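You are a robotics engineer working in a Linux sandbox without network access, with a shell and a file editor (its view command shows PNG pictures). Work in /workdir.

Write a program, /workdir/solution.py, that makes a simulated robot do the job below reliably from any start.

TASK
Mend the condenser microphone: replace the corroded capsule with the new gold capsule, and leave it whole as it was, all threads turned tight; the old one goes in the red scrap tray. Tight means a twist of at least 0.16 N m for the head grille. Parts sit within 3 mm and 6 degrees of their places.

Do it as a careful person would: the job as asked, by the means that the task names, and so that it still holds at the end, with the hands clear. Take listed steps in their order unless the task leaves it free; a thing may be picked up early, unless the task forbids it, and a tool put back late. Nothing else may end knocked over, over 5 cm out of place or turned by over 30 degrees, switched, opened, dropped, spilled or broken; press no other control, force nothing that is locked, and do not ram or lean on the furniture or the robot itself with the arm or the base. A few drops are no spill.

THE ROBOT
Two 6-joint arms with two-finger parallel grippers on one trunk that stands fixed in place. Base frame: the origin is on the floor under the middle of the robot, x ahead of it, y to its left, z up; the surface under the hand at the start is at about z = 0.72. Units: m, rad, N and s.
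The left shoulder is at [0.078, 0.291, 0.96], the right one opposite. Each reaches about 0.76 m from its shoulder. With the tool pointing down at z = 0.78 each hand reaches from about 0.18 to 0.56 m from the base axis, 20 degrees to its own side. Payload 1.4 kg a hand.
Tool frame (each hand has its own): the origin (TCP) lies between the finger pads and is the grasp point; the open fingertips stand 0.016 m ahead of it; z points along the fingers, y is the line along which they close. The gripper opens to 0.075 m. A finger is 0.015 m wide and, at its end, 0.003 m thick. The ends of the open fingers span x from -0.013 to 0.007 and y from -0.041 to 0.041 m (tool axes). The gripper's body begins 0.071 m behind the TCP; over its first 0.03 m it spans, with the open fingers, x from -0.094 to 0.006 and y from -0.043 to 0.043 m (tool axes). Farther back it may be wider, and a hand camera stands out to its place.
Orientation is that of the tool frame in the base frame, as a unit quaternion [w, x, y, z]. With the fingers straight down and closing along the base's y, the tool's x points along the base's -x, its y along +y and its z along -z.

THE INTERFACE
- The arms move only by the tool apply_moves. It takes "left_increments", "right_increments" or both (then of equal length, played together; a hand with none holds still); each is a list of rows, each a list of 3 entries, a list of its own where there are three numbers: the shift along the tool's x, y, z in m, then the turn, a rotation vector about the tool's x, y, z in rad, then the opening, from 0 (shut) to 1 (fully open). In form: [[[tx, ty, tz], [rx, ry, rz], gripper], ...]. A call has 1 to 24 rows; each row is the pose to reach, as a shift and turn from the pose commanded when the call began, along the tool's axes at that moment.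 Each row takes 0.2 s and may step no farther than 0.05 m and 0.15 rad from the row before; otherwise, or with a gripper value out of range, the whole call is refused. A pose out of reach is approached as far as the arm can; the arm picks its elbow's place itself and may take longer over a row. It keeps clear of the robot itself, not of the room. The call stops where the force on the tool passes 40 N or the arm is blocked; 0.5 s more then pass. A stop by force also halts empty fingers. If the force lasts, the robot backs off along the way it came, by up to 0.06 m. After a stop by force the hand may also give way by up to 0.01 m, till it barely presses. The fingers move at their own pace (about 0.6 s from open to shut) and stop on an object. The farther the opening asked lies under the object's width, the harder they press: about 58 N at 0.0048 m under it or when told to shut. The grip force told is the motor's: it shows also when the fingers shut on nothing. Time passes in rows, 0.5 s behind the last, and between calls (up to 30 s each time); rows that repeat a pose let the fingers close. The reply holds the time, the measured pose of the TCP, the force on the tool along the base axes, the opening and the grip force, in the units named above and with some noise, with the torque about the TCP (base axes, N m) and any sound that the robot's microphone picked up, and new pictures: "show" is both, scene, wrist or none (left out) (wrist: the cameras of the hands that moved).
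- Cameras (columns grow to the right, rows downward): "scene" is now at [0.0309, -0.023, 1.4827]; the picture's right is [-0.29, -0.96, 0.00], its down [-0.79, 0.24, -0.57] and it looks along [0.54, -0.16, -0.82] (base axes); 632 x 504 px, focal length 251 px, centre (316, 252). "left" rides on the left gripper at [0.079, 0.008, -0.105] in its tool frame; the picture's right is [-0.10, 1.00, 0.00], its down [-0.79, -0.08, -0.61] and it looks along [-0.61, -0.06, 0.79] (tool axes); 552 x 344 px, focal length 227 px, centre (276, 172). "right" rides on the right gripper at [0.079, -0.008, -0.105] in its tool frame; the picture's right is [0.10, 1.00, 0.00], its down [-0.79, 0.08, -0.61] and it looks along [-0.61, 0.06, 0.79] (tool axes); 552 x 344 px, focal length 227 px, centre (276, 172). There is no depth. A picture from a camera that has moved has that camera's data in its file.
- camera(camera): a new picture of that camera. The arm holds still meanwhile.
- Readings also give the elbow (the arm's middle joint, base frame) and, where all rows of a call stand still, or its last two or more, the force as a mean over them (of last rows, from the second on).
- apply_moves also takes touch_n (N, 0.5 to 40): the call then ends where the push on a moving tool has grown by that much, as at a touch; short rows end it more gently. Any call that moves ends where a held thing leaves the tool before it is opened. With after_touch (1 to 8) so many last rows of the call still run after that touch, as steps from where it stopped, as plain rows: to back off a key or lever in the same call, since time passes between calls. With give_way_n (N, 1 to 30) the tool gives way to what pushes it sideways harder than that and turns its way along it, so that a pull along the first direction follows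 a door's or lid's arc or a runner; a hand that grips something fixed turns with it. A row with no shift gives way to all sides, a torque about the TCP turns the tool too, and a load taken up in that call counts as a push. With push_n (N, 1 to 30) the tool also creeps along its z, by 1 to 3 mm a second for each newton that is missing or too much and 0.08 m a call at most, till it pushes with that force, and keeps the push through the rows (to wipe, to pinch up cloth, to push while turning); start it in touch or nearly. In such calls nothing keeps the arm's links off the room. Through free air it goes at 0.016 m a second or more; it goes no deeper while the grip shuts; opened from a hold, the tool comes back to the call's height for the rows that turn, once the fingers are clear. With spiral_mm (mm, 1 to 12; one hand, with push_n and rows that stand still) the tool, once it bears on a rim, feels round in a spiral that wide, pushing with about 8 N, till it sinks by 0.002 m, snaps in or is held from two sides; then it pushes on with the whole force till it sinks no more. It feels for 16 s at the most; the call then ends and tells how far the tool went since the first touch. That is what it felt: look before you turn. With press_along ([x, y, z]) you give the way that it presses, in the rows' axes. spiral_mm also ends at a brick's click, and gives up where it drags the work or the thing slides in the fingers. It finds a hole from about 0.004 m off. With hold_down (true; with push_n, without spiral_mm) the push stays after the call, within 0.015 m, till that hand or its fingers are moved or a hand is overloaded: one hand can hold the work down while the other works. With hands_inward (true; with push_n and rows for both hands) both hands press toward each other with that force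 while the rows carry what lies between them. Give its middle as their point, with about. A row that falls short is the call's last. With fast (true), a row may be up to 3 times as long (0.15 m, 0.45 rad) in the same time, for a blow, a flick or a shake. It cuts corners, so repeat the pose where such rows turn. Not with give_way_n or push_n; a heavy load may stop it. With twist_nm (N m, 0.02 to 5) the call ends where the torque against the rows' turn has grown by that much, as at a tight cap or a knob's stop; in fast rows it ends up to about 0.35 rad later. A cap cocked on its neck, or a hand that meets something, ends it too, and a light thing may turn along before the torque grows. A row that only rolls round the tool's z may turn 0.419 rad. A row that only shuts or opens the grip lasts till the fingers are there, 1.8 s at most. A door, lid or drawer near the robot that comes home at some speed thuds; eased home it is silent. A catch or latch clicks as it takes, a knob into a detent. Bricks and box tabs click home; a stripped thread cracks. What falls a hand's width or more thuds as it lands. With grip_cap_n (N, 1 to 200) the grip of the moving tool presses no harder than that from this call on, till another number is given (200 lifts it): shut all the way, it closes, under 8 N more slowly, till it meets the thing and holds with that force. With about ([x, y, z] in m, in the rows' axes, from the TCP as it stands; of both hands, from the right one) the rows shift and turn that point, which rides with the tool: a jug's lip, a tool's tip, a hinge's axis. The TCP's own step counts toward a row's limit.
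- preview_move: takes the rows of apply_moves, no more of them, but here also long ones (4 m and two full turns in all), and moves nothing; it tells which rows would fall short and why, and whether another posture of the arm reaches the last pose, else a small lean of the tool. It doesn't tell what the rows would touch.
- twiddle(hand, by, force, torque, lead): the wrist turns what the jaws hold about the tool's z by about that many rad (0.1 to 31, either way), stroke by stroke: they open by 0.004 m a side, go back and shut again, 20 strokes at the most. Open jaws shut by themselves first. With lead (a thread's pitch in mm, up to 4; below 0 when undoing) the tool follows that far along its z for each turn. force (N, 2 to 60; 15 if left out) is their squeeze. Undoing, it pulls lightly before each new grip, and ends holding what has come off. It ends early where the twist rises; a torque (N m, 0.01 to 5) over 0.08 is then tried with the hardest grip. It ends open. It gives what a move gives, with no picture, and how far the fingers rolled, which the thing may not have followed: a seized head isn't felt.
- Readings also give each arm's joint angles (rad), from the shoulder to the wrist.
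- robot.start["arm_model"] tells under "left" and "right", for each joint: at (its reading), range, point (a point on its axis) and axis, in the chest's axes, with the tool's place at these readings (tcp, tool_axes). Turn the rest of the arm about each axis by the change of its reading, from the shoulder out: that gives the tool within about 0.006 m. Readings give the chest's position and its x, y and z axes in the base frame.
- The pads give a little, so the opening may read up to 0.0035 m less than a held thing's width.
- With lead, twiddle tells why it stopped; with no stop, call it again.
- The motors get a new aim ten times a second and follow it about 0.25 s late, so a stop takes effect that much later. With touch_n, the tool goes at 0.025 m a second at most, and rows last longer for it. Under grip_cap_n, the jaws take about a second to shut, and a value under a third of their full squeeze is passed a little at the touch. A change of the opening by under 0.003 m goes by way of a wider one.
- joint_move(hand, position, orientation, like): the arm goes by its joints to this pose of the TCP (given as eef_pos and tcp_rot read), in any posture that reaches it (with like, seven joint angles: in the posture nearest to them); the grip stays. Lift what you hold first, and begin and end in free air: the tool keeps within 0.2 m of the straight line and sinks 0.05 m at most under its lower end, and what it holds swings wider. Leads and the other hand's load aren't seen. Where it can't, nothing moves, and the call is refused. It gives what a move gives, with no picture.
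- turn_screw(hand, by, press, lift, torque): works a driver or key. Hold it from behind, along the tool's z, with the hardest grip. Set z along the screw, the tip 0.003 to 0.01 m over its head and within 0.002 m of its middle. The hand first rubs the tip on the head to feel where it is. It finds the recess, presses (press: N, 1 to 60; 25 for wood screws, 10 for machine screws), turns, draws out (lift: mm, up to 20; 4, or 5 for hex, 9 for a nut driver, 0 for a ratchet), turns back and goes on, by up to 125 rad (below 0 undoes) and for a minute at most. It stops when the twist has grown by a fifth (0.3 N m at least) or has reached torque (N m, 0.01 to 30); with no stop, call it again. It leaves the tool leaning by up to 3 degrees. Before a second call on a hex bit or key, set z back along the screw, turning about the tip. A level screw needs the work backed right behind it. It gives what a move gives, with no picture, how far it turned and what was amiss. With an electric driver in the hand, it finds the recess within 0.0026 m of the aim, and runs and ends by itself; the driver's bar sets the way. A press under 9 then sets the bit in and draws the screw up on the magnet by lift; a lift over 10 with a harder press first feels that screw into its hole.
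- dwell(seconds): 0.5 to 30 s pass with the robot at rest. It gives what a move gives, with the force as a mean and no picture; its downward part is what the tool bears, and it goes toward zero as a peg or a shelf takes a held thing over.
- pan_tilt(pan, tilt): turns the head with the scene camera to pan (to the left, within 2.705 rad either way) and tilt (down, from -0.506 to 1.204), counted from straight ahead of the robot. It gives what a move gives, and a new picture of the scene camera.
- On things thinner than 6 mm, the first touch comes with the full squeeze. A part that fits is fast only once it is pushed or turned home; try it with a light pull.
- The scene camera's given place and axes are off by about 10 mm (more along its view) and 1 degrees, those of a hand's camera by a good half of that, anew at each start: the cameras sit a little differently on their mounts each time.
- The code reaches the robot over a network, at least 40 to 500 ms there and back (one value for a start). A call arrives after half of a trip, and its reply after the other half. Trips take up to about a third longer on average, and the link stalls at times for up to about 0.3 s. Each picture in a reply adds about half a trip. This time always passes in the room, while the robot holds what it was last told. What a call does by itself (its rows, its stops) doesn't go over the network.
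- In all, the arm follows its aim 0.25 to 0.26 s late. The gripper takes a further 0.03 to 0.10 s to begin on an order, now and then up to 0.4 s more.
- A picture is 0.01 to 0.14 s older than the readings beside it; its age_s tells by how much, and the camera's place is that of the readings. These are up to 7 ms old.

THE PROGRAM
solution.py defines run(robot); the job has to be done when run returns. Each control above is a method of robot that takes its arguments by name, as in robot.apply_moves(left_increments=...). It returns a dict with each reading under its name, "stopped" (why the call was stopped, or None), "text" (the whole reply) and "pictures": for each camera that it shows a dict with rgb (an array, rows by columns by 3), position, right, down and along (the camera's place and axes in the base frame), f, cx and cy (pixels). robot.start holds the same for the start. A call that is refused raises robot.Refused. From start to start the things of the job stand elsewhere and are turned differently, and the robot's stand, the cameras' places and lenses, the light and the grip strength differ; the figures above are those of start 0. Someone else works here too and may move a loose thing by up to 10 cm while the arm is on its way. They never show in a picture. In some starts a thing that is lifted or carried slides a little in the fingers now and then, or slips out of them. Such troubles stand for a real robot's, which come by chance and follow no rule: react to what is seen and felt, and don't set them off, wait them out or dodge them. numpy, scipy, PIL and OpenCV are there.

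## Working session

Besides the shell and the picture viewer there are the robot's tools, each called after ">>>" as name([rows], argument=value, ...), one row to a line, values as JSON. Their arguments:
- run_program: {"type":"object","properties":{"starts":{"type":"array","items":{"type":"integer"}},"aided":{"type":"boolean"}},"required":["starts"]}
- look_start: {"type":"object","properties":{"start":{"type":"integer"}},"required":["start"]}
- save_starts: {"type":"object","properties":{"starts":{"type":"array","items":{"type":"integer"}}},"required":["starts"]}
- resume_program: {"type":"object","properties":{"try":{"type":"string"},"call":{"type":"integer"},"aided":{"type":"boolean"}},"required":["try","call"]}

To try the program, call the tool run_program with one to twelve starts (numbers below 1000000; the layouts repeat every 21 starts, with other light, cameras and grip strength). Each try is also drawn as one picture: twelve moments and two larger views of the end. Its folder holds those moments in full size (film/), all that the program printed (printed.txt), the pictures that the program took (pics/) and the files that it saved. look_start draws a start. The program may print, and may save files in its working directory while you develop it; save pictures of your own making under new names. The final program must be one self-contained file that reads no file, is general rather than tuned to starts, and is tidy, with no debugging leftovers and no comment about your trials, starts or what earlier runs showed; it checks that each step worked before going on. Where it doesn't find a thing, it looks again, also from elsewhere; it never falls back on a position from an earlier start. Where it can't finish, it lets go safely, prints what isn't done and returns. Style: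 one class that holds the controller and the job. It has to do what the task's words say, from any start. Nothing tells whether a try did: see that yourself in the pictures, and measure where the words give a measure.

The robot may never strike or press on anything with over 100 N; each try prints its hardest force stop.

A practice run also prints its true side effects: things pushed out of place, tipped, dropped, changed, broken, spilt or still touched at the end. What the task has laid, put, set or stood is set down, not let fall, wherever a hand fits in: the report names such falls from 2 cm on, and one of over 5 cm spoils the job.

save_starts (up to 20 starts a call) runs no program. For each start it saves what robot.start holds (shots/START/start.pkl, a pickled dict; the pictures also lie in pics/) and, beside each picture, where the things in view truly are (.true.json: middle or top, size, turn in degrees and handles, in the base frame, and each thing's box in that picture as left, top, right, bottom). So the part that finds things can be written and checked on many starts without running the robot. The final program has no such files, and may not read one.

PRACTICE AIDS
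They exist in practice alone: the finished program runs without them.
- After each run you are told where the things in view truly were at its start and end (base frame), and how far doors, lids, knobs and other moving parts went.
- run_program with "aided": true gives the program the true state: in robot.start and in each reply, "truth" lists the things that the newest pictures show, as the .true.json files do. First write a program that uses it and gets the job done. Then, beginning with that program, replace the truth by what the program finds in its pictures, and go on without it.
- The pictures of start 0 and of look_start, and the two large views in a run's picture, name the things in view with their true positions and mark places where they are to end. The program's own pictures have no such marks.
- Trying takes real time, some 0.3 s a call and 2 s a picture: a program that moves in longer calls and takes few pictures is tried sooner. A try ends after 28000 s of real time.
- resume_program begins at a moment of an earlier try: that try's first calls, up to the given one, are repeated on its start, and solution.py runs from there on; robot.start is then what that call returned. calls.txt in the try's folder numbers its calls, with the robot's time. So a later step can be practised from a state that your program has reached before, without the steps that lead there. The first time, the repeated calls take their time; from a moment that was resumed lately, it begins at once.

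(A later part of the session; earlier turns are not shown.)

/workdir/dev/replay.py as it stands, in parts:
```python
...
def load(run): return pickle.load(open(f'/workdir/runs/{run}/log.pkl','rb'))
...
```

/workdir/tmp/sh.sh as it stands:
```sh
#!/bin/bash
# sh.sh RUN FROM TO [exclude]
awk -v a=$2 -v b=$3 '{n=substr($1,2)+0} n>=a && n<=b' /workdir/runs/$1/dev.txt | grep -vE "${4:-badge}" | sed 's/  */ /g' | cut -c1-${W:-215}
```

```bash
cd /workdir; tmp/sh.sh 031_start116 14 58; grep -h " screw 0.0" runs/03[01]*/dev.txt | awk '{for(i=1;i<=NF;i++) if($i=="roll") printf "%s ", $(i+1)}'; echo;  grep -h " screw 1.9" runs/031*/dev.txt | awk '{for(i=1;i<=NF;i++) if($i=="roll") printf "%s ", $(i+1)}'; python - <<'E'
import pickle,numpy as np
D=pickle.load(open('/workdir/runs/031_start116/log.pkl','rb'))
for n in range(20,91):
    name,k,r=D['log'][n]
    print(n,[ (len(v)) for kk,v in k.items() if 'incr' in kk], round(r['time'],1), r['left_eef_pos'], r['left_torque'], r['left_width'], r['left_gripper_force'],r.get('heard'), [(t['name'],t['centre'],t['yaw']) for t in r.get('truth',[]) or [] if 'centre' in t and any(w in t['name'] for w in('grille','body'))] if r.get('pictures') else '')
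E
```

```text
[14 t=46] search microphone 13 (np.float64(0.67), array([0.5149, 0.1426, 0.7179]), 'T[0.519, 0.148, 0.777] y-58.0 t0 d[-3.8 -5.2 -2.6] yaw-0 tilt0.4')
[14 t=46] search gold capsule 13 (np.float64(0.73), array([0.5448, 0.2644, 0.7482]), 'T[0.546, 0.269, 0.744] y46.0 t0 d[-1.3 -4.5 -3.3] yaw50 tilt0.3')
[14 t=46] search_tray -> True
[14 t=46] SURVEY 0.7163937487333324 mic T[0.519, 0.148, 0.777] y-58.0 t0 d[-2. -5.2 -4.1] yaw-0 tilt0.6 gold [0.5448 0.2644 0.7482] tray [ 0.524 -0.176 0.7164] cpu 16
[14 t=46] == ADVANCE [('micr', 'table', False), ('gril', 'thread', False), ('corr', 'mic', False), ('gold', 'table', False)] cpu 16
[14 t=46] unscrew
[14 t=46] straddle left
[15 t=66] go 0.075 p [0.4765 0.1534 0.9212] z [ 0.054 -0.036 -0.998] dq [ 2 30 -30 20 17 11] roll -0.012 F [-8.2, 2.7, -2.0] w 0.0751
[16 t=67] track microphone True sup 0.85 moved [ 0.4 0.7 -0.1] T[0.519, 0.148, 0.777] y-58.0 t0 d[-1.2 -4.5 -4.2] yaw-0 tilt1.0
[17 t=70] come_down 0.075 p [0.4787 0.1534 0.8426] z [ 0.008 -0.014 -1. ] dq [ 0 1 1 -1 11 3] roll -0.003 F [-1.0, 0.5, -0.4] w 0.0751
[18 t=72] track microphone True sup 0.91 moved [ 0.9 -0.3 0.7] T[0.519, 0.148, 0.777] y-58.0 t0 d[-0.6 -4.7 -3.5] yaw-0 tilt0.7
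[20 t=82] settle miss [-0.1 0.4 -1.2] p [0.4771 0.1555 0.8405] z [ 0.002 -0.001 -1. ] dq [-2 -1 -4 0 -1 2] roll -0.001 F [3.1, -1.6, 0.9] w 0.0751
[21 t=84] swing -1.9 p [0.542 0.1814 0.8407] z [ 0.002 -0. -1. ] dq [ -1 -1 -2 -1 -2 -76] roll -1.824 F [0.6, 0.1, -0.7] w 0.0751
[22 t=87] grasp grille p [0.5435 0.1803 0.8407] z [-0.001 0.002 -1. ] dq [ -1 -1 -2 -5 -3 -12] roll -1.888 F [-0.6, 0.0, 0.4] w 0.0494
[24 t=94] screw 1.9 p [0.5193 0.1012 0.8409] z [ 0.002 0.008 -1. ] dq [ 0 0 -2 -6 -9 48] roll 1.852 F [3.5, -1.2, 1.5] w 0.0494
[26 t=99] swing -1.9 p [0.5414 0.1832 0.8418] z [ 0.003 0.01 -1. ] dq [ -1 0 -2 -6 -11 -81] roll -1.819 F [3.1, -0.9, 0.0] w 0.0751
[27 t=101] grasp grille p [0.5441 0.181 0.8416] z [ 0.003 0.011 -1. ] dq [ -2 -1 0 -6 -12 -12] roll -1.888 F [-1.1, 0.7, 0.4] w 0.0489
[29 t=108] screw 1.9 p [0.5184 0.1001 0.8412] z [-0.001 0.007 -1. ] dq [ -2 -1 0 -10 -7 45] roll 1.855 F [0.9, -0.5, 0.7] w 0.0489
[31 t=113] swing -1.9 p [0.5423 0.1817 0.8419] z [ 0.001 0.008 -1. ] dq [ -2 -1 0 -8 -9 -50] roll -1.85 F [0.6, -0.1, 0.0] w 0.0751
[32 t=116] grasp grille p [0.5435 0.1807 0.8416] z [-0. 0.008 -1. ] dq [ -2 -1 0 -9 -9 -12] roll -1.888 F [-4.8, 1.7, 1.0] w 0.0494
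[34 t=123] screw 1.9 p [0.5186 0.1018 0.8411] z [-0.001 0.012 -1. ] dq [ -1 0 0 -11 -12 48] roll 1.852 F [1.2, 1.4, 0.9] w 0.0494
[36 t=127] swing -1.9 p [0.5409 0.1832 0.8421] z [ 0.001 0.013 -1. ] dq [ -2 -1 0 -9 -14 -85] roll -1.815 F [-0.2, 1.0, -0.2] w 0.0751
[37 t=130] grasp grille p [0.5442 0.1821 0.842 ] z [ 0.002 0.011 -1. ] dq [ 0 -1 0 -8 -12 -12] roll -1.888 F [-3.2, 0.2, -0.2] w 0.0489
[39 t=137] screw 1.9 p [0.519 0.1003 0.8417] z [-0.001 0.008 -1. ] dq [ -2 0 1 -11 -9 32] roll 1.868 F [0.8, 0.2, 1.0] w 0.0489
[41 t=142] swing -1.9 p [0.5432 0.1821 0.8424] z [ 0.004 0.008 -1. ] dq [ -1 0 1 -7 -10 -47] roll -1.853 F [1.7, -0.2, 0.0] w 0.0751
[42 t=145] grasp grille p [0.5439 0.1807 0.8425] z [ 0.002 0.009 -1. ] dq [ -2 0 1 -9 -10 -8] roll -1.892 F [1.4, -0.6, 1.0] w 0.0491
[44 t=152] screw 1.9 p [0.5188 0.1016 0.8419] z [-0.001 0.008 -1. ] dq [ 0 1 1 -12 -9 43] roll 1.857 F [1.9, -0.3, 1.7] w 0.0491
[46 t=156] swing -1.9 p [0.5413 0.1836 0.8426] z [ 0.002 0.01 -1. ] dq [ -1 0 1 -9 -12 -87] roll -1.813 F [-0.4, -0.1, 0.0] w 0.0751
[47 t=159] grasp grille p [0.5441 0.1817 0.8428] z [ 0.002 0.008 -1. ] dq [ 0 1 1 -9 -10 -12] roll -1.888 F [2.5, -0.8, 0.7] w 0.0491
[48 t=163] screw 0.0 p [0.4756 0.1583 0.8429] z [-0.005 0.008 -1. ] dq [ -1 1 2 -16 -7 21] roll -0.021 F [-1.4, 0.1, 1.1] w 0.0491
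[53 t=169] lift 0.008 p [0.4738 0.1592 0.8499] z [-0.011 0.01 -1. ] dq [ 0 -7 -13 3 0 1] roll -0.013 F [0.8, -0.5, -0.5] w 0.0491
[54 t=170] comes_free False p [0.475 0.1589 0.848 ] z [-0.007 0.008 -1. ] dq [ 0 3 7 -18 -1 -5] roll -0.014 F [0.4, -0.6, -0.3] w 0.0491
[55 t=174] screw 1.9 p [0.518 0.1013 0.8468] z [-0.003 0.006 -1. ] dq [ -1 4 3 -10 -1 41] roll 1.859 F [4.0, -1.0, 1.1] w 0.0491
[57 t=178] swing -1.9 p [0.5408 0.1826 0.847 ] z [-0.003 0.009 -1. ] dq [ -2 4 3 -11 -3 -49] roll -1.851 F [1.4, -0.7, 0.9] w 0.0751
[58 t=184] settle 0.0015 2 miss [-0.3 -0.1 -2.1] p [0.5448 0.1799 0.8414] z [ 0.003 -0. -1. ] dq [-1 2 -2 -3 -2 2] roll -1.901 F [-0.3, 0.3, -0.4] w 0.0751
-0.044 -0.031 -0.044 -0.049 -0.04 -0.041 -0.024 -0.044 -0.042 -0.042 -0.04 0.146 0.103 0.059 -0.031 -0.044 -0.041 -0.042 -0.041 -0.025 -0.042 -0.044 -0.031 -0.045 -0.045 -0.049 -0.042 -0.046 -0.047 -0.042 -0.045 -0.042 -0.047 -0.049 0.599 -0.04 -0.031 -0.047 -0.021 -0.093 -0.082 -0.043 -0.044 -0.042 
1.852 1.853 1.852 1.853 1.862 1.859 1.859 1.86 1.861 1.859 1.857 1.854 1.852 1.855 1.855 1.854 1.85 1.85 1.852 1.861 1.849 1.85 1.846 1.854 1.847 1.854 1.873 1.852 1.865 1.854 1.852 1.855 1.853 1.853 1.871 1.855 1.852 1.855 1.859 1.857 1.855 1.85 1.866 1.852 1.853 1.851 1.852 1.852 1.853 1.851 1.849 1.852 1.855 1.852 1.868 1.857 1.859 1.859 1.859 1.854 1.854 1.857 1.857 1.861 1.855 1.855 1.857 1.854 1.854 20 [22] 82.2 [0.4784, 0.1597, 0.8448] [0.03, 0.08, -0.03] 0.0751 0.0 None 
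21 [6] 84.2 [0.5444, 0.1824, 0.8457] [-0.01, 0.0, 0.06] 0.0751 0.0 None 
22 [4] 87.0 [0.546, 0.1811, 0.8457] [0.0, -0.12, 0.04] 0.0494 28.8 None 
23 [24] 92.7 [0.4955, 0.1108, 0.8446] [0.35, 0.41, -0.11] 0.0494 27.4 None 
24 [4] 94.3 [0.5178, 0.1035, 0.8448] [0.19, 0.5, -0.18] 0.0494 27.3 None 
25 [2] 95.7 [0.5191, 0.1027, 0.8448] [0.02, 0.01, -0.03] 0.0751 0.2 None 
26 [11] 98.7 [0.5438, 0.1842, 0.8468] [0.03, 0.02, 0.02] 0.0751 0.1 None 
27 [4] 101.3 [0.5464, 0.1819, 0.8466] [0.04, -0.02, 0.04] 0.0489 27.2 None 
28 [24] 106.9 [0.4945, 0.1099, 0.8452] [0.3, 0.35, -0.15] 0.0489 27.6 None 
29 [4] 108.5 [0.517, 0.1023, 0.8451] [0.15, 0.49, -0.17] 0.0489 27.4 None 
30 [2] 109.9 [0.5186, 0.1024, 0.8451] [0.04, 0.0, -0.02] 0.0751 0.1 None 
31 [11] 113.0 [0.5448, 0.1828, 0.847] [0.03, 0.01, 0.03] 0.0751 0.0 None 
32 [4] 115.5 [0.5459, 0.1817, 0.8466] [0.09, -0.08, 0.04] 0.0494 28.6 None 
33 [24] 121.3 [0.4954, 0.1111, 0.8451] [0.27, 0.45, -0.1] 0.0494 28.3 None 
34 [4] 123.0 [0.5171, 0.104, 0.8451] [0.14, 0.49, -0.17] 0.0494 28.7 None 
35 [2] 124.3 [0.5191, 0.1036, 0.8451] [0.04, 0.04, -0.05] 0.0751 0.0 None 
36 [11] 127.3 [0.5434, 0.1842, 0.8471] [0.02, -0.01, 0.05] 0.0751 0.0 None 
37 [4] 130.1 [0.5465, 0.1831, 0.8471] [0.02, -0.17, -0.02] 0.0489 28.3 None 
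38 [24] 135.8 [0.4944, 0.1101, 0.8454] [0.34, 0.41, -0.14] 0.0489 28.2 None 
39 [4] 137.4 [0.5175, 0.1026, 0.8456] [0.16, 0.54, -0.16] 0.0489 28.1 None 
40 [2] 138.8 [0.5187, 0.1027, 0.8458] [0.03, 0.07, -0.06] 0.0751 0.1 None 
41 [11] 141.9 [0.5456, 0.183, 0.8474] [0.02, 0.01, 0.02] 0.0751 0.1 None 
42 [4] 144.8 [0.5464, 0.1815, 0.8476] [-0.02, 0.01, 0.02] 0.0491 27.4 None 
43 [24] 150.5 [0.4957, 0.111, 0.846] [0.31, 0.41, -0.15] 0.0491 28.1 None 
44 [4] 152.1 [0.5174, 0.1039, 0.8458] [0.19, 0.54, -0.11] 0.0491 27.8 None 
45 [2] 153.4 [0.5188, 0.1032, 0.8458] [0.06, 0.01, -0.05] 0.0751 0.0 None 
46 [11] 156.5 [0.5437, 0.1847, 0.8476] [0.06, 0.03, 0.04] 0.0751 0.1 None 
47 [4] 159.1 [0.5465, 0.1827, 0.8479] [0.02, 0.04, 0.05] 0.0491 28.4 None 
48 [14] 162.9 [0.4769, 0.1625, 0.8472] [0.03, -0.03, -0.1] 0.0491 28.0 None 
49 [2] 164.1 [0.4767, 0.1621, 0.8474] [0.02, 0.04, 0.01] 0.0491 28.1 None 
50 [2] 165.3 [0.4771, 0.1629, 0.8481] [0.03, 0.01, 0.07] 0.0491 27.9 None 
51 [2] 166.5 [0.4772, 0.1627, 0.8484] [0.03, 0.0, 0.02] 0.0491 27.9 None 
52 [2] 167.6 [0.4773, 0.1624, 0.8503] [0.02, 0.04, 0.03] 0.0491 27.6 None 
53 [4] 169.2 [0.4752, 0.1633, 0.8543] [0.04, 0.05, 0.0] 0.0491 27.9 None 
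54 [2] 170.4 [0.4762, 0.1631, 0.8523] [0.03, 0.05, 0.02] 0.0491 27.9 None 
55 [14] 174.0 [0.5165, 0.1035, 0.8507] [-0.04, 0.08, -0.03] 0.0491 28.1 None 
56 [2] 175.4 [0.5176, 0.1032, 0.8505] [0.05, 0.04, -0.03] 0.0751 0.1 None 
57 [11] 178.5 [0.5432, 0.1836, 0.8521] [0.0, 0.05, 0.06] 0.0751 0.0 None 
58 [22] 183.7 [0.5472, 0.1808, 0.8464] [0.03, 0.03, 0.0] 0.0751 0.1 None 
59 [4] 186.3 [0.5463, 0.1818, 0.8466] [0.0, 0.1, 0.02] 0.0494 27.9 None 
60 [14] 189.9 [0.473, 0.1641, 0.8456] [-0.11, -0.14, -0.74] 0.0478 27.6 None 
61 [2] 191.1 [0.472, 0.1629, 0.8457] [-0.03, -0.08, 0.01] 0.0478 26.6 None 
62 [2] 192.3 [0.472, 0.1631, 0.8464] [0.08, 0.02, 0.03] 0.0478 27.9 None 
63 [2] 193.5 [0.4723, 0.1632, 0.8467] [0.01, 0.01, 0.04] 0.0478 27.5 None 
64 [2] 194.7 [0.4727, 0.1627, 0.8485] [0.04, 0.03, 0.05] 0.0478 26.9 None 
65 [4] 196.3 [0.4701, 0.1635, 0.8509] [0.03, 0.07, 0.0] 0.0478 27.0 None 
66 [2] 197.5 [0.4705, 0.1633, 0.8504] [0.0, 0.09, 0.04] 0.0478 27.1 None 
67 [15] 201.3 [0.5132, 0.0999, 0.8475] [0.01, 0.04, -0.08] 0.0478 27.0 None 
68 [2] 202.8 [0.5147, 0.1001, 0.8473] [-0.03, -0.05, -0.05] 0.0748 0.1 None 
69 [11] 205.8 [0.5384, 0.1815, 0.8479] [-0.03, -0.03, 0.05] 0.0748 0.1 None 
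70 [22] 211.0 [0.5461, 0.1797, 0.8427] [0.01, 0.02, 0.02] 0.0748 0.1 None 
71 [4] 213.8 [0.5485, 0.1789, 0.8427] [0.07, -0.15, -0.05] 0.0489 27.5 None 
72 [14] 217.5 [0.4763, 0.1626, 0.8418] [-0.12, -0.21, -0.65] 0.0483 28.2 None 
73 [2] 218.7 [0.4759, 0.1617, 0.8417] [-0.01, 0.05, -0.04] 0.0483 28.2 None 
74 [2] 220.0 [0.4756, 0.162, 0.8424] [0.1, 0.07, 0.0] 0.0483 28.5 None 
75 [2] 221.2 [0.4759, 0.1621, 0.8426] [0.02, 0.02, 0.01] 0.0483 28.1 None 
76 [2] 222.4 [0.4763, 0.1616, 0.844] [0.04, -0.02, 0.02] 0.0483 28.5 None 
77 [2] 223.6 [0.4761, 0.1618, 0.8431] [0.02, -0.02, 0.05] 0.0483 27.8 None 
78 [15] 227.4 [0.5182, 0.0952, 0.8433] [-0.05, 0.0, -0.04] 0.0483 28.2 None 
79 [2] 228.8 [0.5195, 0.0957, 0.8434] [-0.06, -0.04, -0.03] 0.0751 0.0 None 
80 [11] 231.7 [0.544, 0.1769, 0.8428] [-0.08, -0.06, 0.01] 0.0751 0.1 None 
81 [4] 234.3 [0.5464, 0.175, 0.8428] [-0.02, -0.02, 0.07] 0.0497 28.8 None 
82 [14] 237.9 [0.4818, 0.1589, 0.8426] [-0.05, -0.16, -0.02] 0.0497 28.4 None 
83 [2] 239.1 [0.4825, 0.158, 0.8426] [0.01, 0.02, 0.06] 0.0497 27.9 None 
84 [2] 240.3 [0.483, 0.1584, 0.8433] [0.02, 0.03, 0.05] 0.0497 27.8 None 
85 [2] 241.5 [0.4834, 0.1581, 0.8451] [0.05, 0.02, 0.02] 0.0497 27.8 None 
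86 [4] 243.2 [0.4806, 0.159, 0.8473] [0.01, 0.05, 0.01] 0.0497 28.0 None 
87 [2] 244.4 [0.4816, 0.1585, 0.8491] [0.04, 0.08, 0.04] 0.0497 27.8 None 
88 [4] 246.0 [0.4789, 0.1596, 0.8517] [0.02, 0.0, 0.0] 0.0497 28.0 None 
89 [9] 248.6 [0.4758, 0.1612, 0.8998] [0.03, 0.04, 0.01] 0.0497 27.9 None 
90 [1] 249.6 [0.4758, 0.1612, 0.8999] [0.01, 0.02, -0.02] 0.0497 28.3 None [('microphone body', [0.52, 0.144, 0.777], 112.0), ('head grille', [0.513, 0.147, 0.913], -72.0)]
```

```bash
cd /workdir; W=190 tmp/sh.sh 031_start107 48 140 "badge|swing|screw |grasp" | head -120
```

```text
[53 t=156] lift 0.008 p [0.4406 0.1429 0.8527] z [-0.001 0.004 -1. ] dq [ 1 -15 -9 4 -1 -3] roll -0.028 F [2.6, -0.2, -1.2] w 0.049
[53 t=156] comes_free True p [0.4406 0.1429 0.8527] z [-0.001 0.004 -1. ] dq [ 1 -15 -9 4 -1 -3] roll -0.028 F [2.6, -0.2, -1.2] w 0.049
[54 t=158] > apply_moves stopped in row 9 (left hand): the held thing left the tool; the commanded pose is now the measured one
[54 t=158] !! Setback the grille slipped out of the fingers
[54 t=158] retreat
[56 t=161] lift 0.0114 False p [0.4467 0.141 0.9222] z [ 0.018 -0.002 -1. ] dq [-1 -3 11 -1 -1 1] roll -0.03 F [3.4, -1.7, 1.9] w 0.075
[57 t=166] == ADVANCE [('micr', 'table', False), ('gril', 'lost', False), ('corr', 'mic', False), ('gold', 'table', False)] cpu 16
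[57 t=166] find grille
[58 t=168] go 0.075 p [0.268 0.22 0.9736] z [ 0.12 -0.037 -0.992] dq [ 3 -19 19 -33 17 30] roll 0.131 F [2.5, -1.7, 2.0] w 0.075
[60 t=172] go 0.075 p [0.3602 0.0285 0.977 ] z [ 0.252 0.13 -0.959] dq [ 7 19 -16 19 23 25] roll 1.326 F [-3.3, 4.7, -2.7] w 0.075
[62 t=177] go 0.075 p [0.4181 0.4217 0.9642] z [ 0.177 -0.262 -0.949] dq [ -3 -35 14 -23 -21 -13] roll -1.219 F [3.7, 1.8, 1.4] w 0.075
[63 t=178] search grille 3 None
[63 t=178] search grille 3 None
[63 t=178] track microphone True sup 0.63 moved [ 0.1 5.6 -1.2] T[0.483, 0.125, 0.777] y-137.0 t0 d[-2.5 2.4 -4.1] yaw-0 tilt0.4
[63 t=178] rider grille True sup 0.70 rel [ -7. 6.9 132.9] T[0.475, 0.13, 0.854] y-43.0 t12 d[-1.3 4.8 -4.8] yaw0 tilt11.8
[63 t=178] plan left grille aside (np.float64(1.37), array([-0.008, 0. , 0.004]), array([-0.3 , 0. , -0.96])) 3.6s
[63 t=178] pick left grille 
[64 t=189] go 0.075 p [0.434 0.1487 0.9131] z [ 0.341 -0.184 -0.922] dq [ 5 -30 15 -30 21 22] roll 0.347 F [5.4, -0.9, 0.4] w 0.075
[65 t=190] track microphone True sup 0.93 moved [ 0.9 -3.7 2.2] T[0.483, 0.125, 0.777] y-137.0 t0 d[-1.5 -1.3 -2. ] yaw-0 tilt0.4
[65 t=190] rider grille True sup 0.90 rel [ -7.9 5.2 133.5] T[0.475, 0.13, 0.854] y-43.0 t12 d[-1.2 -0.6 -2. ] yaw1 tilt11.6
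[66 t=193] come_down 0.075 p [0.4649 0.1248 0.8546] z [ 0.442 -0.131 -0.888] dq [-3 -6 6 -9 21 11] roll 0.393 F [0.9, -1.0, 0.9] w 0.075
[67 t=194] track microphone True sup 0.91 moved [ 0.9 1.8 -0.5] T[0.483, 0.125, 0.777] y-137.0 t0 d[-0.7 0.3 -2.5] yaw0 tilt0.3
[67 t=194] rider grille False sup 0.43 rel [ -7.9 5.2 133.5] T[0.475, 0.13, 0.854] y-43.0 t12 d[-0.7 0.9 -2.5] yaw1 tilt11.6
[67 t=194] !! Setback the grille is not on the microphone
[67 t=194] retreat
[68 t=197] lift 0.06 False p [0.4389 0.1323 0.9065] z [ 0.437 -0.134 -0.89 ] dq [ 1 -12 -2 -1 5 6] roll 0.393 F [1.6, 0.2, 0.0] w 0.075
[69 t=199] lift 0.0115 True p [0.4394 0.1316 0.9173] z [ 0.438 -0.134 -0.889] dq [-1 -7 -6 4 -1 0] roll 0.393 F [0.6, 0.6, 0.6] w 0.075
[69 t=199] == ADVANCE [('micr', 'table', False), ('gril', 'lost', False), ('corr', 'mic', False), ('gold', 'table', False)] cpu 25
[69 t=199] find grille
[70 t=202] go 0.075 p [0.2795 0.2177 0.972 ] z [ 0.178 -0.024 -0.984] dq [ -5 -16 12 21 -17 -14] roll 0.175 F [2.3, -2.9, 2.4] w 0.075
[72 t=205] go 0.075 p [0.3585 0.0285 0.9775] z [ 0.254 0.128 -0.959] dq [ 4 27 -25 23 23 21] roll 1.33 F [-2.9, 3.8, -2.6] w 0.075
[74 t=210] go 0.075 p [0.4177 0.4214 0.9653] z [ 0.177 -0.259 -0.949] dq [ -4 -33 16 -26 -23 -17] roll -1.215 F [5.9, 0.8, 2.2] w 0.075
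[75 t=211] search grille 3 None
[75 t=211] search grille 3 None
[75 t=211] track microphone True sup 0.64 moved [-3.5 -0. -1.4] T[0.483, 0.125, 0.777] y-137.0 t0 d[-4. 0.6 -3.9] yaw-0 tilt0.6
[75 t=211] rider grille True sup 0.76 rel [ -7.2 6.6 132.5] T[0.475, 0.13, 0.854] y-43.0 t12 d[-2.9 2.9 -4.9] yaw0 tilt11.5
[75 t=211] plan left grille aside (np.float64(1.63), array([-0.008, 0. , 0.004]), array([-0.1, 0. , -1. ])) 4.1s
[75 t=211] pick left grille 
[76 t=221] go 0.075 p [0.4437 0.1527 0.9331] z [ 0.163 -0.238 -0.958] dq [ 0 26 -14 -25 21 19] roll -0.077 F [-3.2, 1.0, -0.8] w 0.075
[77 t=222] track microphone True sup 0.86 moved [ 1.8 -2.6 1. ] T[0.483, 0.125, 0.777] y-137.0 t0 d[-1.9 -2.1 -2.9] yaw-0 tilt0.6
[77 t=222] rider grille True sup 0.56 rel [ -8.2 5.8 134.9] T[0.475, 0.13, 0.854] y-43.0 t12 d[-1.4 -0.8 -1.5] yaw1 tilt9.9
[78 t=225] come_down 0.075 p [0.4641 0.132 0.8546] z [ 0.21 -0.164 -0.964] dq [ 2 -3 -8 -2 14 5] roll -0.005 F [-3.1, 1.0, -1.2] w 0.075
[79 t=226] track microphone True sup 0.93 moved [0.5 0.1 0.2] T[0.483, 0.125, 0.777] y-137.0 t0 d[-1.6 -2.1 -2.8] yaw-0 tilt0.5
[79 t=226] rider grille False sup 0.46 rel [ -8.2 5.8 135. ] T[0.475, 0.13, 0.854] y-43.0 t12 d[-1.4 -0.9 -1.3] yaw1 tilt9.9
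[79 t=226] !! Setback the grille is not on the microphone
[79 t=226] retreat
[80 t=229] lift 0.06 False p [0.452 0.1389 0.9106] z [ 0.209 -0.165 -0.964] dq [ -5 -13 -1 3 0 -8] roll -0.007 F [-0.1, -0.5, -1.0] w 0.075
[80 t=229] == ADVANCE [('micr', 'table', False), ('gril', 'lost', False), ('corr', 'mic', False), ('gold', 'table', False)] cpu 34
[80 t=229] find grille
[81 t=232] go 0.075 p [0.2778 0.2128 0.972 ] z [ 0.164 -0.056 -0.985] dq [ -7 -19 14 20 18 14] roll 0.147 F [3.8, -0.1, 0.1] w 0.075
[83 t=236] go 0.075 p [0.3616 0.0256 0.9753] z [ 0.254 0.128 -0.959] dq [ 4 10 -9 23 23 16] roll 1.335 F [-2.7, 3.1, -1.9] w 0.075
[85 t=241] go 0.075 p [0.4168 0.4216 0.9661] z [ 0.178 -0.26 -0.949] dq [ -2 -29 15 -28 -21 -14] roll -1.218 F [5.3, 1.7, 2.5] w 0.075
[86 t=242] search grille 3 None
[86 t=242] search grille 3 (np.float64(0.69), array([ 0.7752, -0.4415, 0.7444]), 'T[0.475, 0.13, 0.854] y-43.0 t12 d[ 300.2 -571.5 -109.6] yaw-148 tilt90.0')
[86 t=242] plan left corroded capsule in_tray (np.float64(1.44), array([-0.002, 0. , 0.004]), array([ 0.1, 0. , -1. ])) 0.2s
[86 t=242] pick left corroded capsule 
[87 t=248] go 0.054 p [0.4843 0.1145 0.9274] z [ 0.072 0.036 -0.997] dq [ 3 17 -6 17 27 19] roll -1.054 F [-6.3, 3.7, -2.9] w 0.054
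[88 t=249] track microphone True sup 0.57 moved [-2.7 1.8 -0.2] T[0.483, 0.125, 0.777] y-137.0 t0 d[-4.1 -0.7 -3. ] yaw-0 tilt0.5
[88 t=249] rider corroded capsule False sup 0.25 rel [ -0.9 0.4 137.8] notruth
[88 t=249] !! Setback the corroded capsule is not on the microphone
[88 t=249] retreat
[88 t=249] == ADVANCE [('micr', 'table', False), ('gril', 'table', False), ('corr', 'lost', False), ('gold', 'table', False)] cpu 37
[88 t=249] find corroded capsule
[89 t=253] go 0.075 p [0.2687 0.2224 0.9711] z [ 0.132 -0.004 -0.991] dq [-10 -19 9 -24 -20 16] roll 0.145 F [2.6, -1.9, 1.6] w 0.075
[91 t=256] go 0.075 p [0.3602 0.0297 0.9764] z [ 0.25 0.13 -0.959] dq [ 10 23 -22 22 25 23] roll 1.327 F [-4.3, 4.4, -2.0] w 0.075
[93 t=262] go 0.075 p [0.4185 0.4212 0.9647] z [ 0.174 -0.257 -0.951] dq [ -7 -37 20 -27 -27 -19] roll -1.213 F [4.6, 2.6, 2.6] w 0.075
[94 t=262] search_tray -> True
[94 t=262] lies_in_tray -> False
[94 t=262] search corroded capsule 3 None
[94 t=262] search corroded capsule 3 (np.float64(0.6), array([ 0.6899, -0.3109, 0.7242]), 'notruth')
[94 t=262] track microphone True sup 0.57 moved [ 1.3 1.1 -0.9] T[0.483, 0.125, 0.777] y-137.0 t0 d[-3.3 0.9 -3.8] yaw-0 tilt0.5
[94 t=262] rider corroded capsule False sup 0.07 rel [ -1.1 -1.9 138.7] notruth
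[94 t=262] track microphone True sup 0.56 moved [ 0.2 -0.6 0.9] T[0.483, 0.125, 0.777] y-137.0 t0 d[-2.8 -0.3 -2.9] yaw0 tilt0.3
[94 t=262] rider corroded capsule False sup 0.22 rel [ -1.8 0.3 137.7] notruth
[94 t=262] track microphone True sup 0.75 moved [ 2. -1.3 -0.4] T[0.483, 0.125, 0.777] y-137.0 t0 d[-0.8 -1. -3.3] yaw-0 tilt0.6
[94 t=262] rider corroded capsule False sup 0.03 rel [ -4. 0.1 138.1] notruth
[95 t=272] go 0.075 p [0.3 0.0986 0.958 ] z [ 0.027 0.078 -0.997] dq [ 7 -28 11 -12 20 19] roll 1.599 F [3.1, -0.6, 1.8] w 0.075
[97 t=278] go 0.075 p [0.2987 0.4006 0.961 ] z [-0.028 0.017 -0.999] dq [-11 -25 12 -22 -22 -23] roll -1.492 F [3.1, -0.1, 1.2] w 0.075
[99 t=283] go 0.075 p [0.2917 0.0581 0.9889] z [ 0.431 -0.139 -0.892] dq [ 5 17 -26 -25 22 17] roll 0.506 F [-2.0, 3.1, -2.5] w 0.075
[100 t=284] search_tray -> True
[100 t=284] lies_in_tray -> False
[100 t=284] search corroded capsule 6 None
[100 t=284] search corroded capsule 6 None
[100 t=284] track microphone True sup 0.57 moved [-2.1 1.8 -0.7] T[0.483, 0.125, 0.777] y-137.0 t0 d[-3.1 0.8 -4. ] yaw-0 tilt0.5
[100 t=284] rider corroded capsule False sup 0.07 rel [ -1.2 -1.9 138.8] notruth
[100 t=284] track microphone True sup 0.56 moved [ 0.1 -0.5 1.1] T[0.483, 0.125, 0.777] y-137.0 t0 d[-2.8 -0.3 -2.9] yaw0 tilt0.3
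[100 t=284] rider corroded capsule False sup 0.22 rel [ -1.8 0.3 137.8] notruth
[100 t=284] track microphone True sup 0.75 moved [ 1.8 -1. -0. ] T[0.483, 0.125, 0.777] y-137.0 t0 d[-0.9 -0.7 -3. ] yaw-0 tilt0.6
[100 t=284] rider corroded capsule False sup 0.00 rel [ -4. -0.3 137.8] notruth
[100 t=284] track microphone True sup 0.84 moved [-2.4 2.2 -0.6] T[0.483, 0.125, 0.777] y-137.0 t0 d[-3.6 0.8 -3.6] yaw0 tilt0.2
[100 t=284] rider corroded capsule False sup 0.00 rel [ -0.9 -0.8 138.4] notruth
[100 t=284] track microphone True sup 0.89 moved [ 0. -0. -0.4] T[0.483, 0.125, 0.777] y-137.0 t0 d[-3.7 1.2 -4. ] yaw0 tilt0.2
[100 t=284] rider corroded capsule False sup 0.00 rel [ -0.6 -1.8 138.8] notruth
[100 t=284] track microphone True sup 0.59 moved [ 0.7 -3.9 0.9] T[0.483, 0.125, 0.777] y-137.0 t0 d[-2.9 -2.8 -3.1] yaw-0 tilt0.1
[100 t=284] rider corroded capsule False sup 0.35 rel [ -1.5 2.3 137.9] notruth
[101 t=294] go 0.075 p [0.4713 0.1603 0.9756] z [ 0.358 -0.217 -0.908] dq [ -3 25 -35 35 -15 -16] roll -0.239 F [-4.4, 0.7, -2.5] w 0.075
[103 t=298] go 0.075 p [0.4399 0.295 0.9665] z [ 0.29 0.093 -0.953] dq [ -6 -29 10 26 21 23] roll 0.379 F [5.0, -0.7, 1.2] w 0.075
[105 t=302] go 0.075 p [0.2594 0.4559 0.9808] z [ 0.206 0.028 -0.978] dq [-14 -27 15 25 -21 -24] roll -0.599 F [2.8, 1.9, 1.0] w 0.075
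[106 t=303] search_tray -> True
[106 t=303] lies_in_tray -> False
[106 t=303] search corroded capsule 9 (np.float64(0.63), array([0.473 , 0.1557, 0.7242]), 'notruth')
[106 t=303] search corroded capsule 9 None
[106 t=303] plan left corroded capsule in_tray None 0.2s
[106 t=303] plan right corroded capsule in_tray None 0.1s
[106 t=303] plan_halfway corroded capsule 
[106 t=303] !! Trouble no way to bring the corroded capsule to its place
[106 t=303] stand_clear
[106 t=303] retreat
[107 t=324] go 0.075 p [0.2574 0.4552 0.9799] z [ 0.203 0.025 -0.979] dq [-11 -23 9 23 -20 -21] roll -0.602 F [3.1, 0.0, 0.7] w 0.075
[107 t=324] END cpu 69
```

```bash
cd /workdir; grep -c "" runs/0{27,28,29,30,31}*/dev.txt | wc -l; for f in runs/0{2,3}*/dev.txt; do if grep -q "slipped out" $f; then echo "$f"; grep -E "slipped out|search (gold|corr|grille)|rider" $f | awk '/slipped/{p=1;print;next} p&&/(search|rider).*(float|True)/{print;p=0}' | sed 's/  */ /g' | cut -c1-190; fi; done; grep -h -B1 -A3 -i "slip" runs/031_start111/printed.txt | head -20
```

```text
45
runs/022_start14/dev.txt
[1876 t=3014] !! Setback the grille slipped out of the fingers
[1883 t=3027] rider grille True sup 0.81 rel [ 0.4 -0.1 136.8] T[0.329, 0.176, 0.856] y170.0 t0 d[-12.8 -7.5 1.2] yaw-0 tilt0.8
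runs/029_start49/dev.txt
[55 t=166] !! Setback the grille slipped out of the fingers
[64 t=186] rider grille True sup 0.79 rel [ 12.5 1. 133.5] T[0.442, 0.17, 0.853] y21.0 t14 d[15.5 -2.1 -1.5] yaw-0 tilt12.7
runs/030_start99/dev.txt
[163 t=435] !! Setback the grille slipped out of the fingers
[173 t=458] search grille 3 (np.float64(0.75), array([0.3744, 0.1637, 0.7467]), 'T[0.36, 0.161, 0.753] y8.0 t0 d[14.4 2.7 -6.3] yaw-0 tilt0.5')
runs/031_start106/dev.txt
[117 t=345] !! Setback the grille slipped out of the fingers
runs/031_start107/dev.txt
[54 t=158] !! Setback the grille slipped out of the fingers
[63 t=178] rider grille True sup 0.70 rel [ -7. 6.9 132.9] T[0.475, 0.13, 0.854] y-43.0 t12 d[-1.3 4.8 -4.8] yaw0 tilt11.8
runs/031_start111/dev.txt
[86 t=250] !! Setback the corroded capsule slipped out of the fingers
[95 t=272] search corroded capsule 3 (np.float64(0.81), array([0.3509, 0.0944, 0.7244]), 'T[0.358, 0.088, 0.728] y-92.0 t97 d[ 0.3 6.2 -2.7] yaw-92 tilt97.4')
[108 t=311] !! Setback the corroded capsule slipped out of the fingers
[119 t=340] search corroded capsule 3 (np.float64(0.53), array([0.8034, 0.1102, 0.7344]), 'T[0.449, -0.045, 0.728] y177.0 t97 d[359. 160.6 3.8] yaw-130 tilt69.3')
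Trying again: the corroded capsule slipped out of the fingers.
Trying again: the corroded capsule slipped out of the fingers.
EXC any(self.track(self.mic, view) and self.track_rider(thing, view, 0.65) for view in views):
                                                                    ~~~~~~~~~~~~~~~~^^^^^^^^^^^^^^^^^^^
  File "solution.py", line 1731, in track_rider
```

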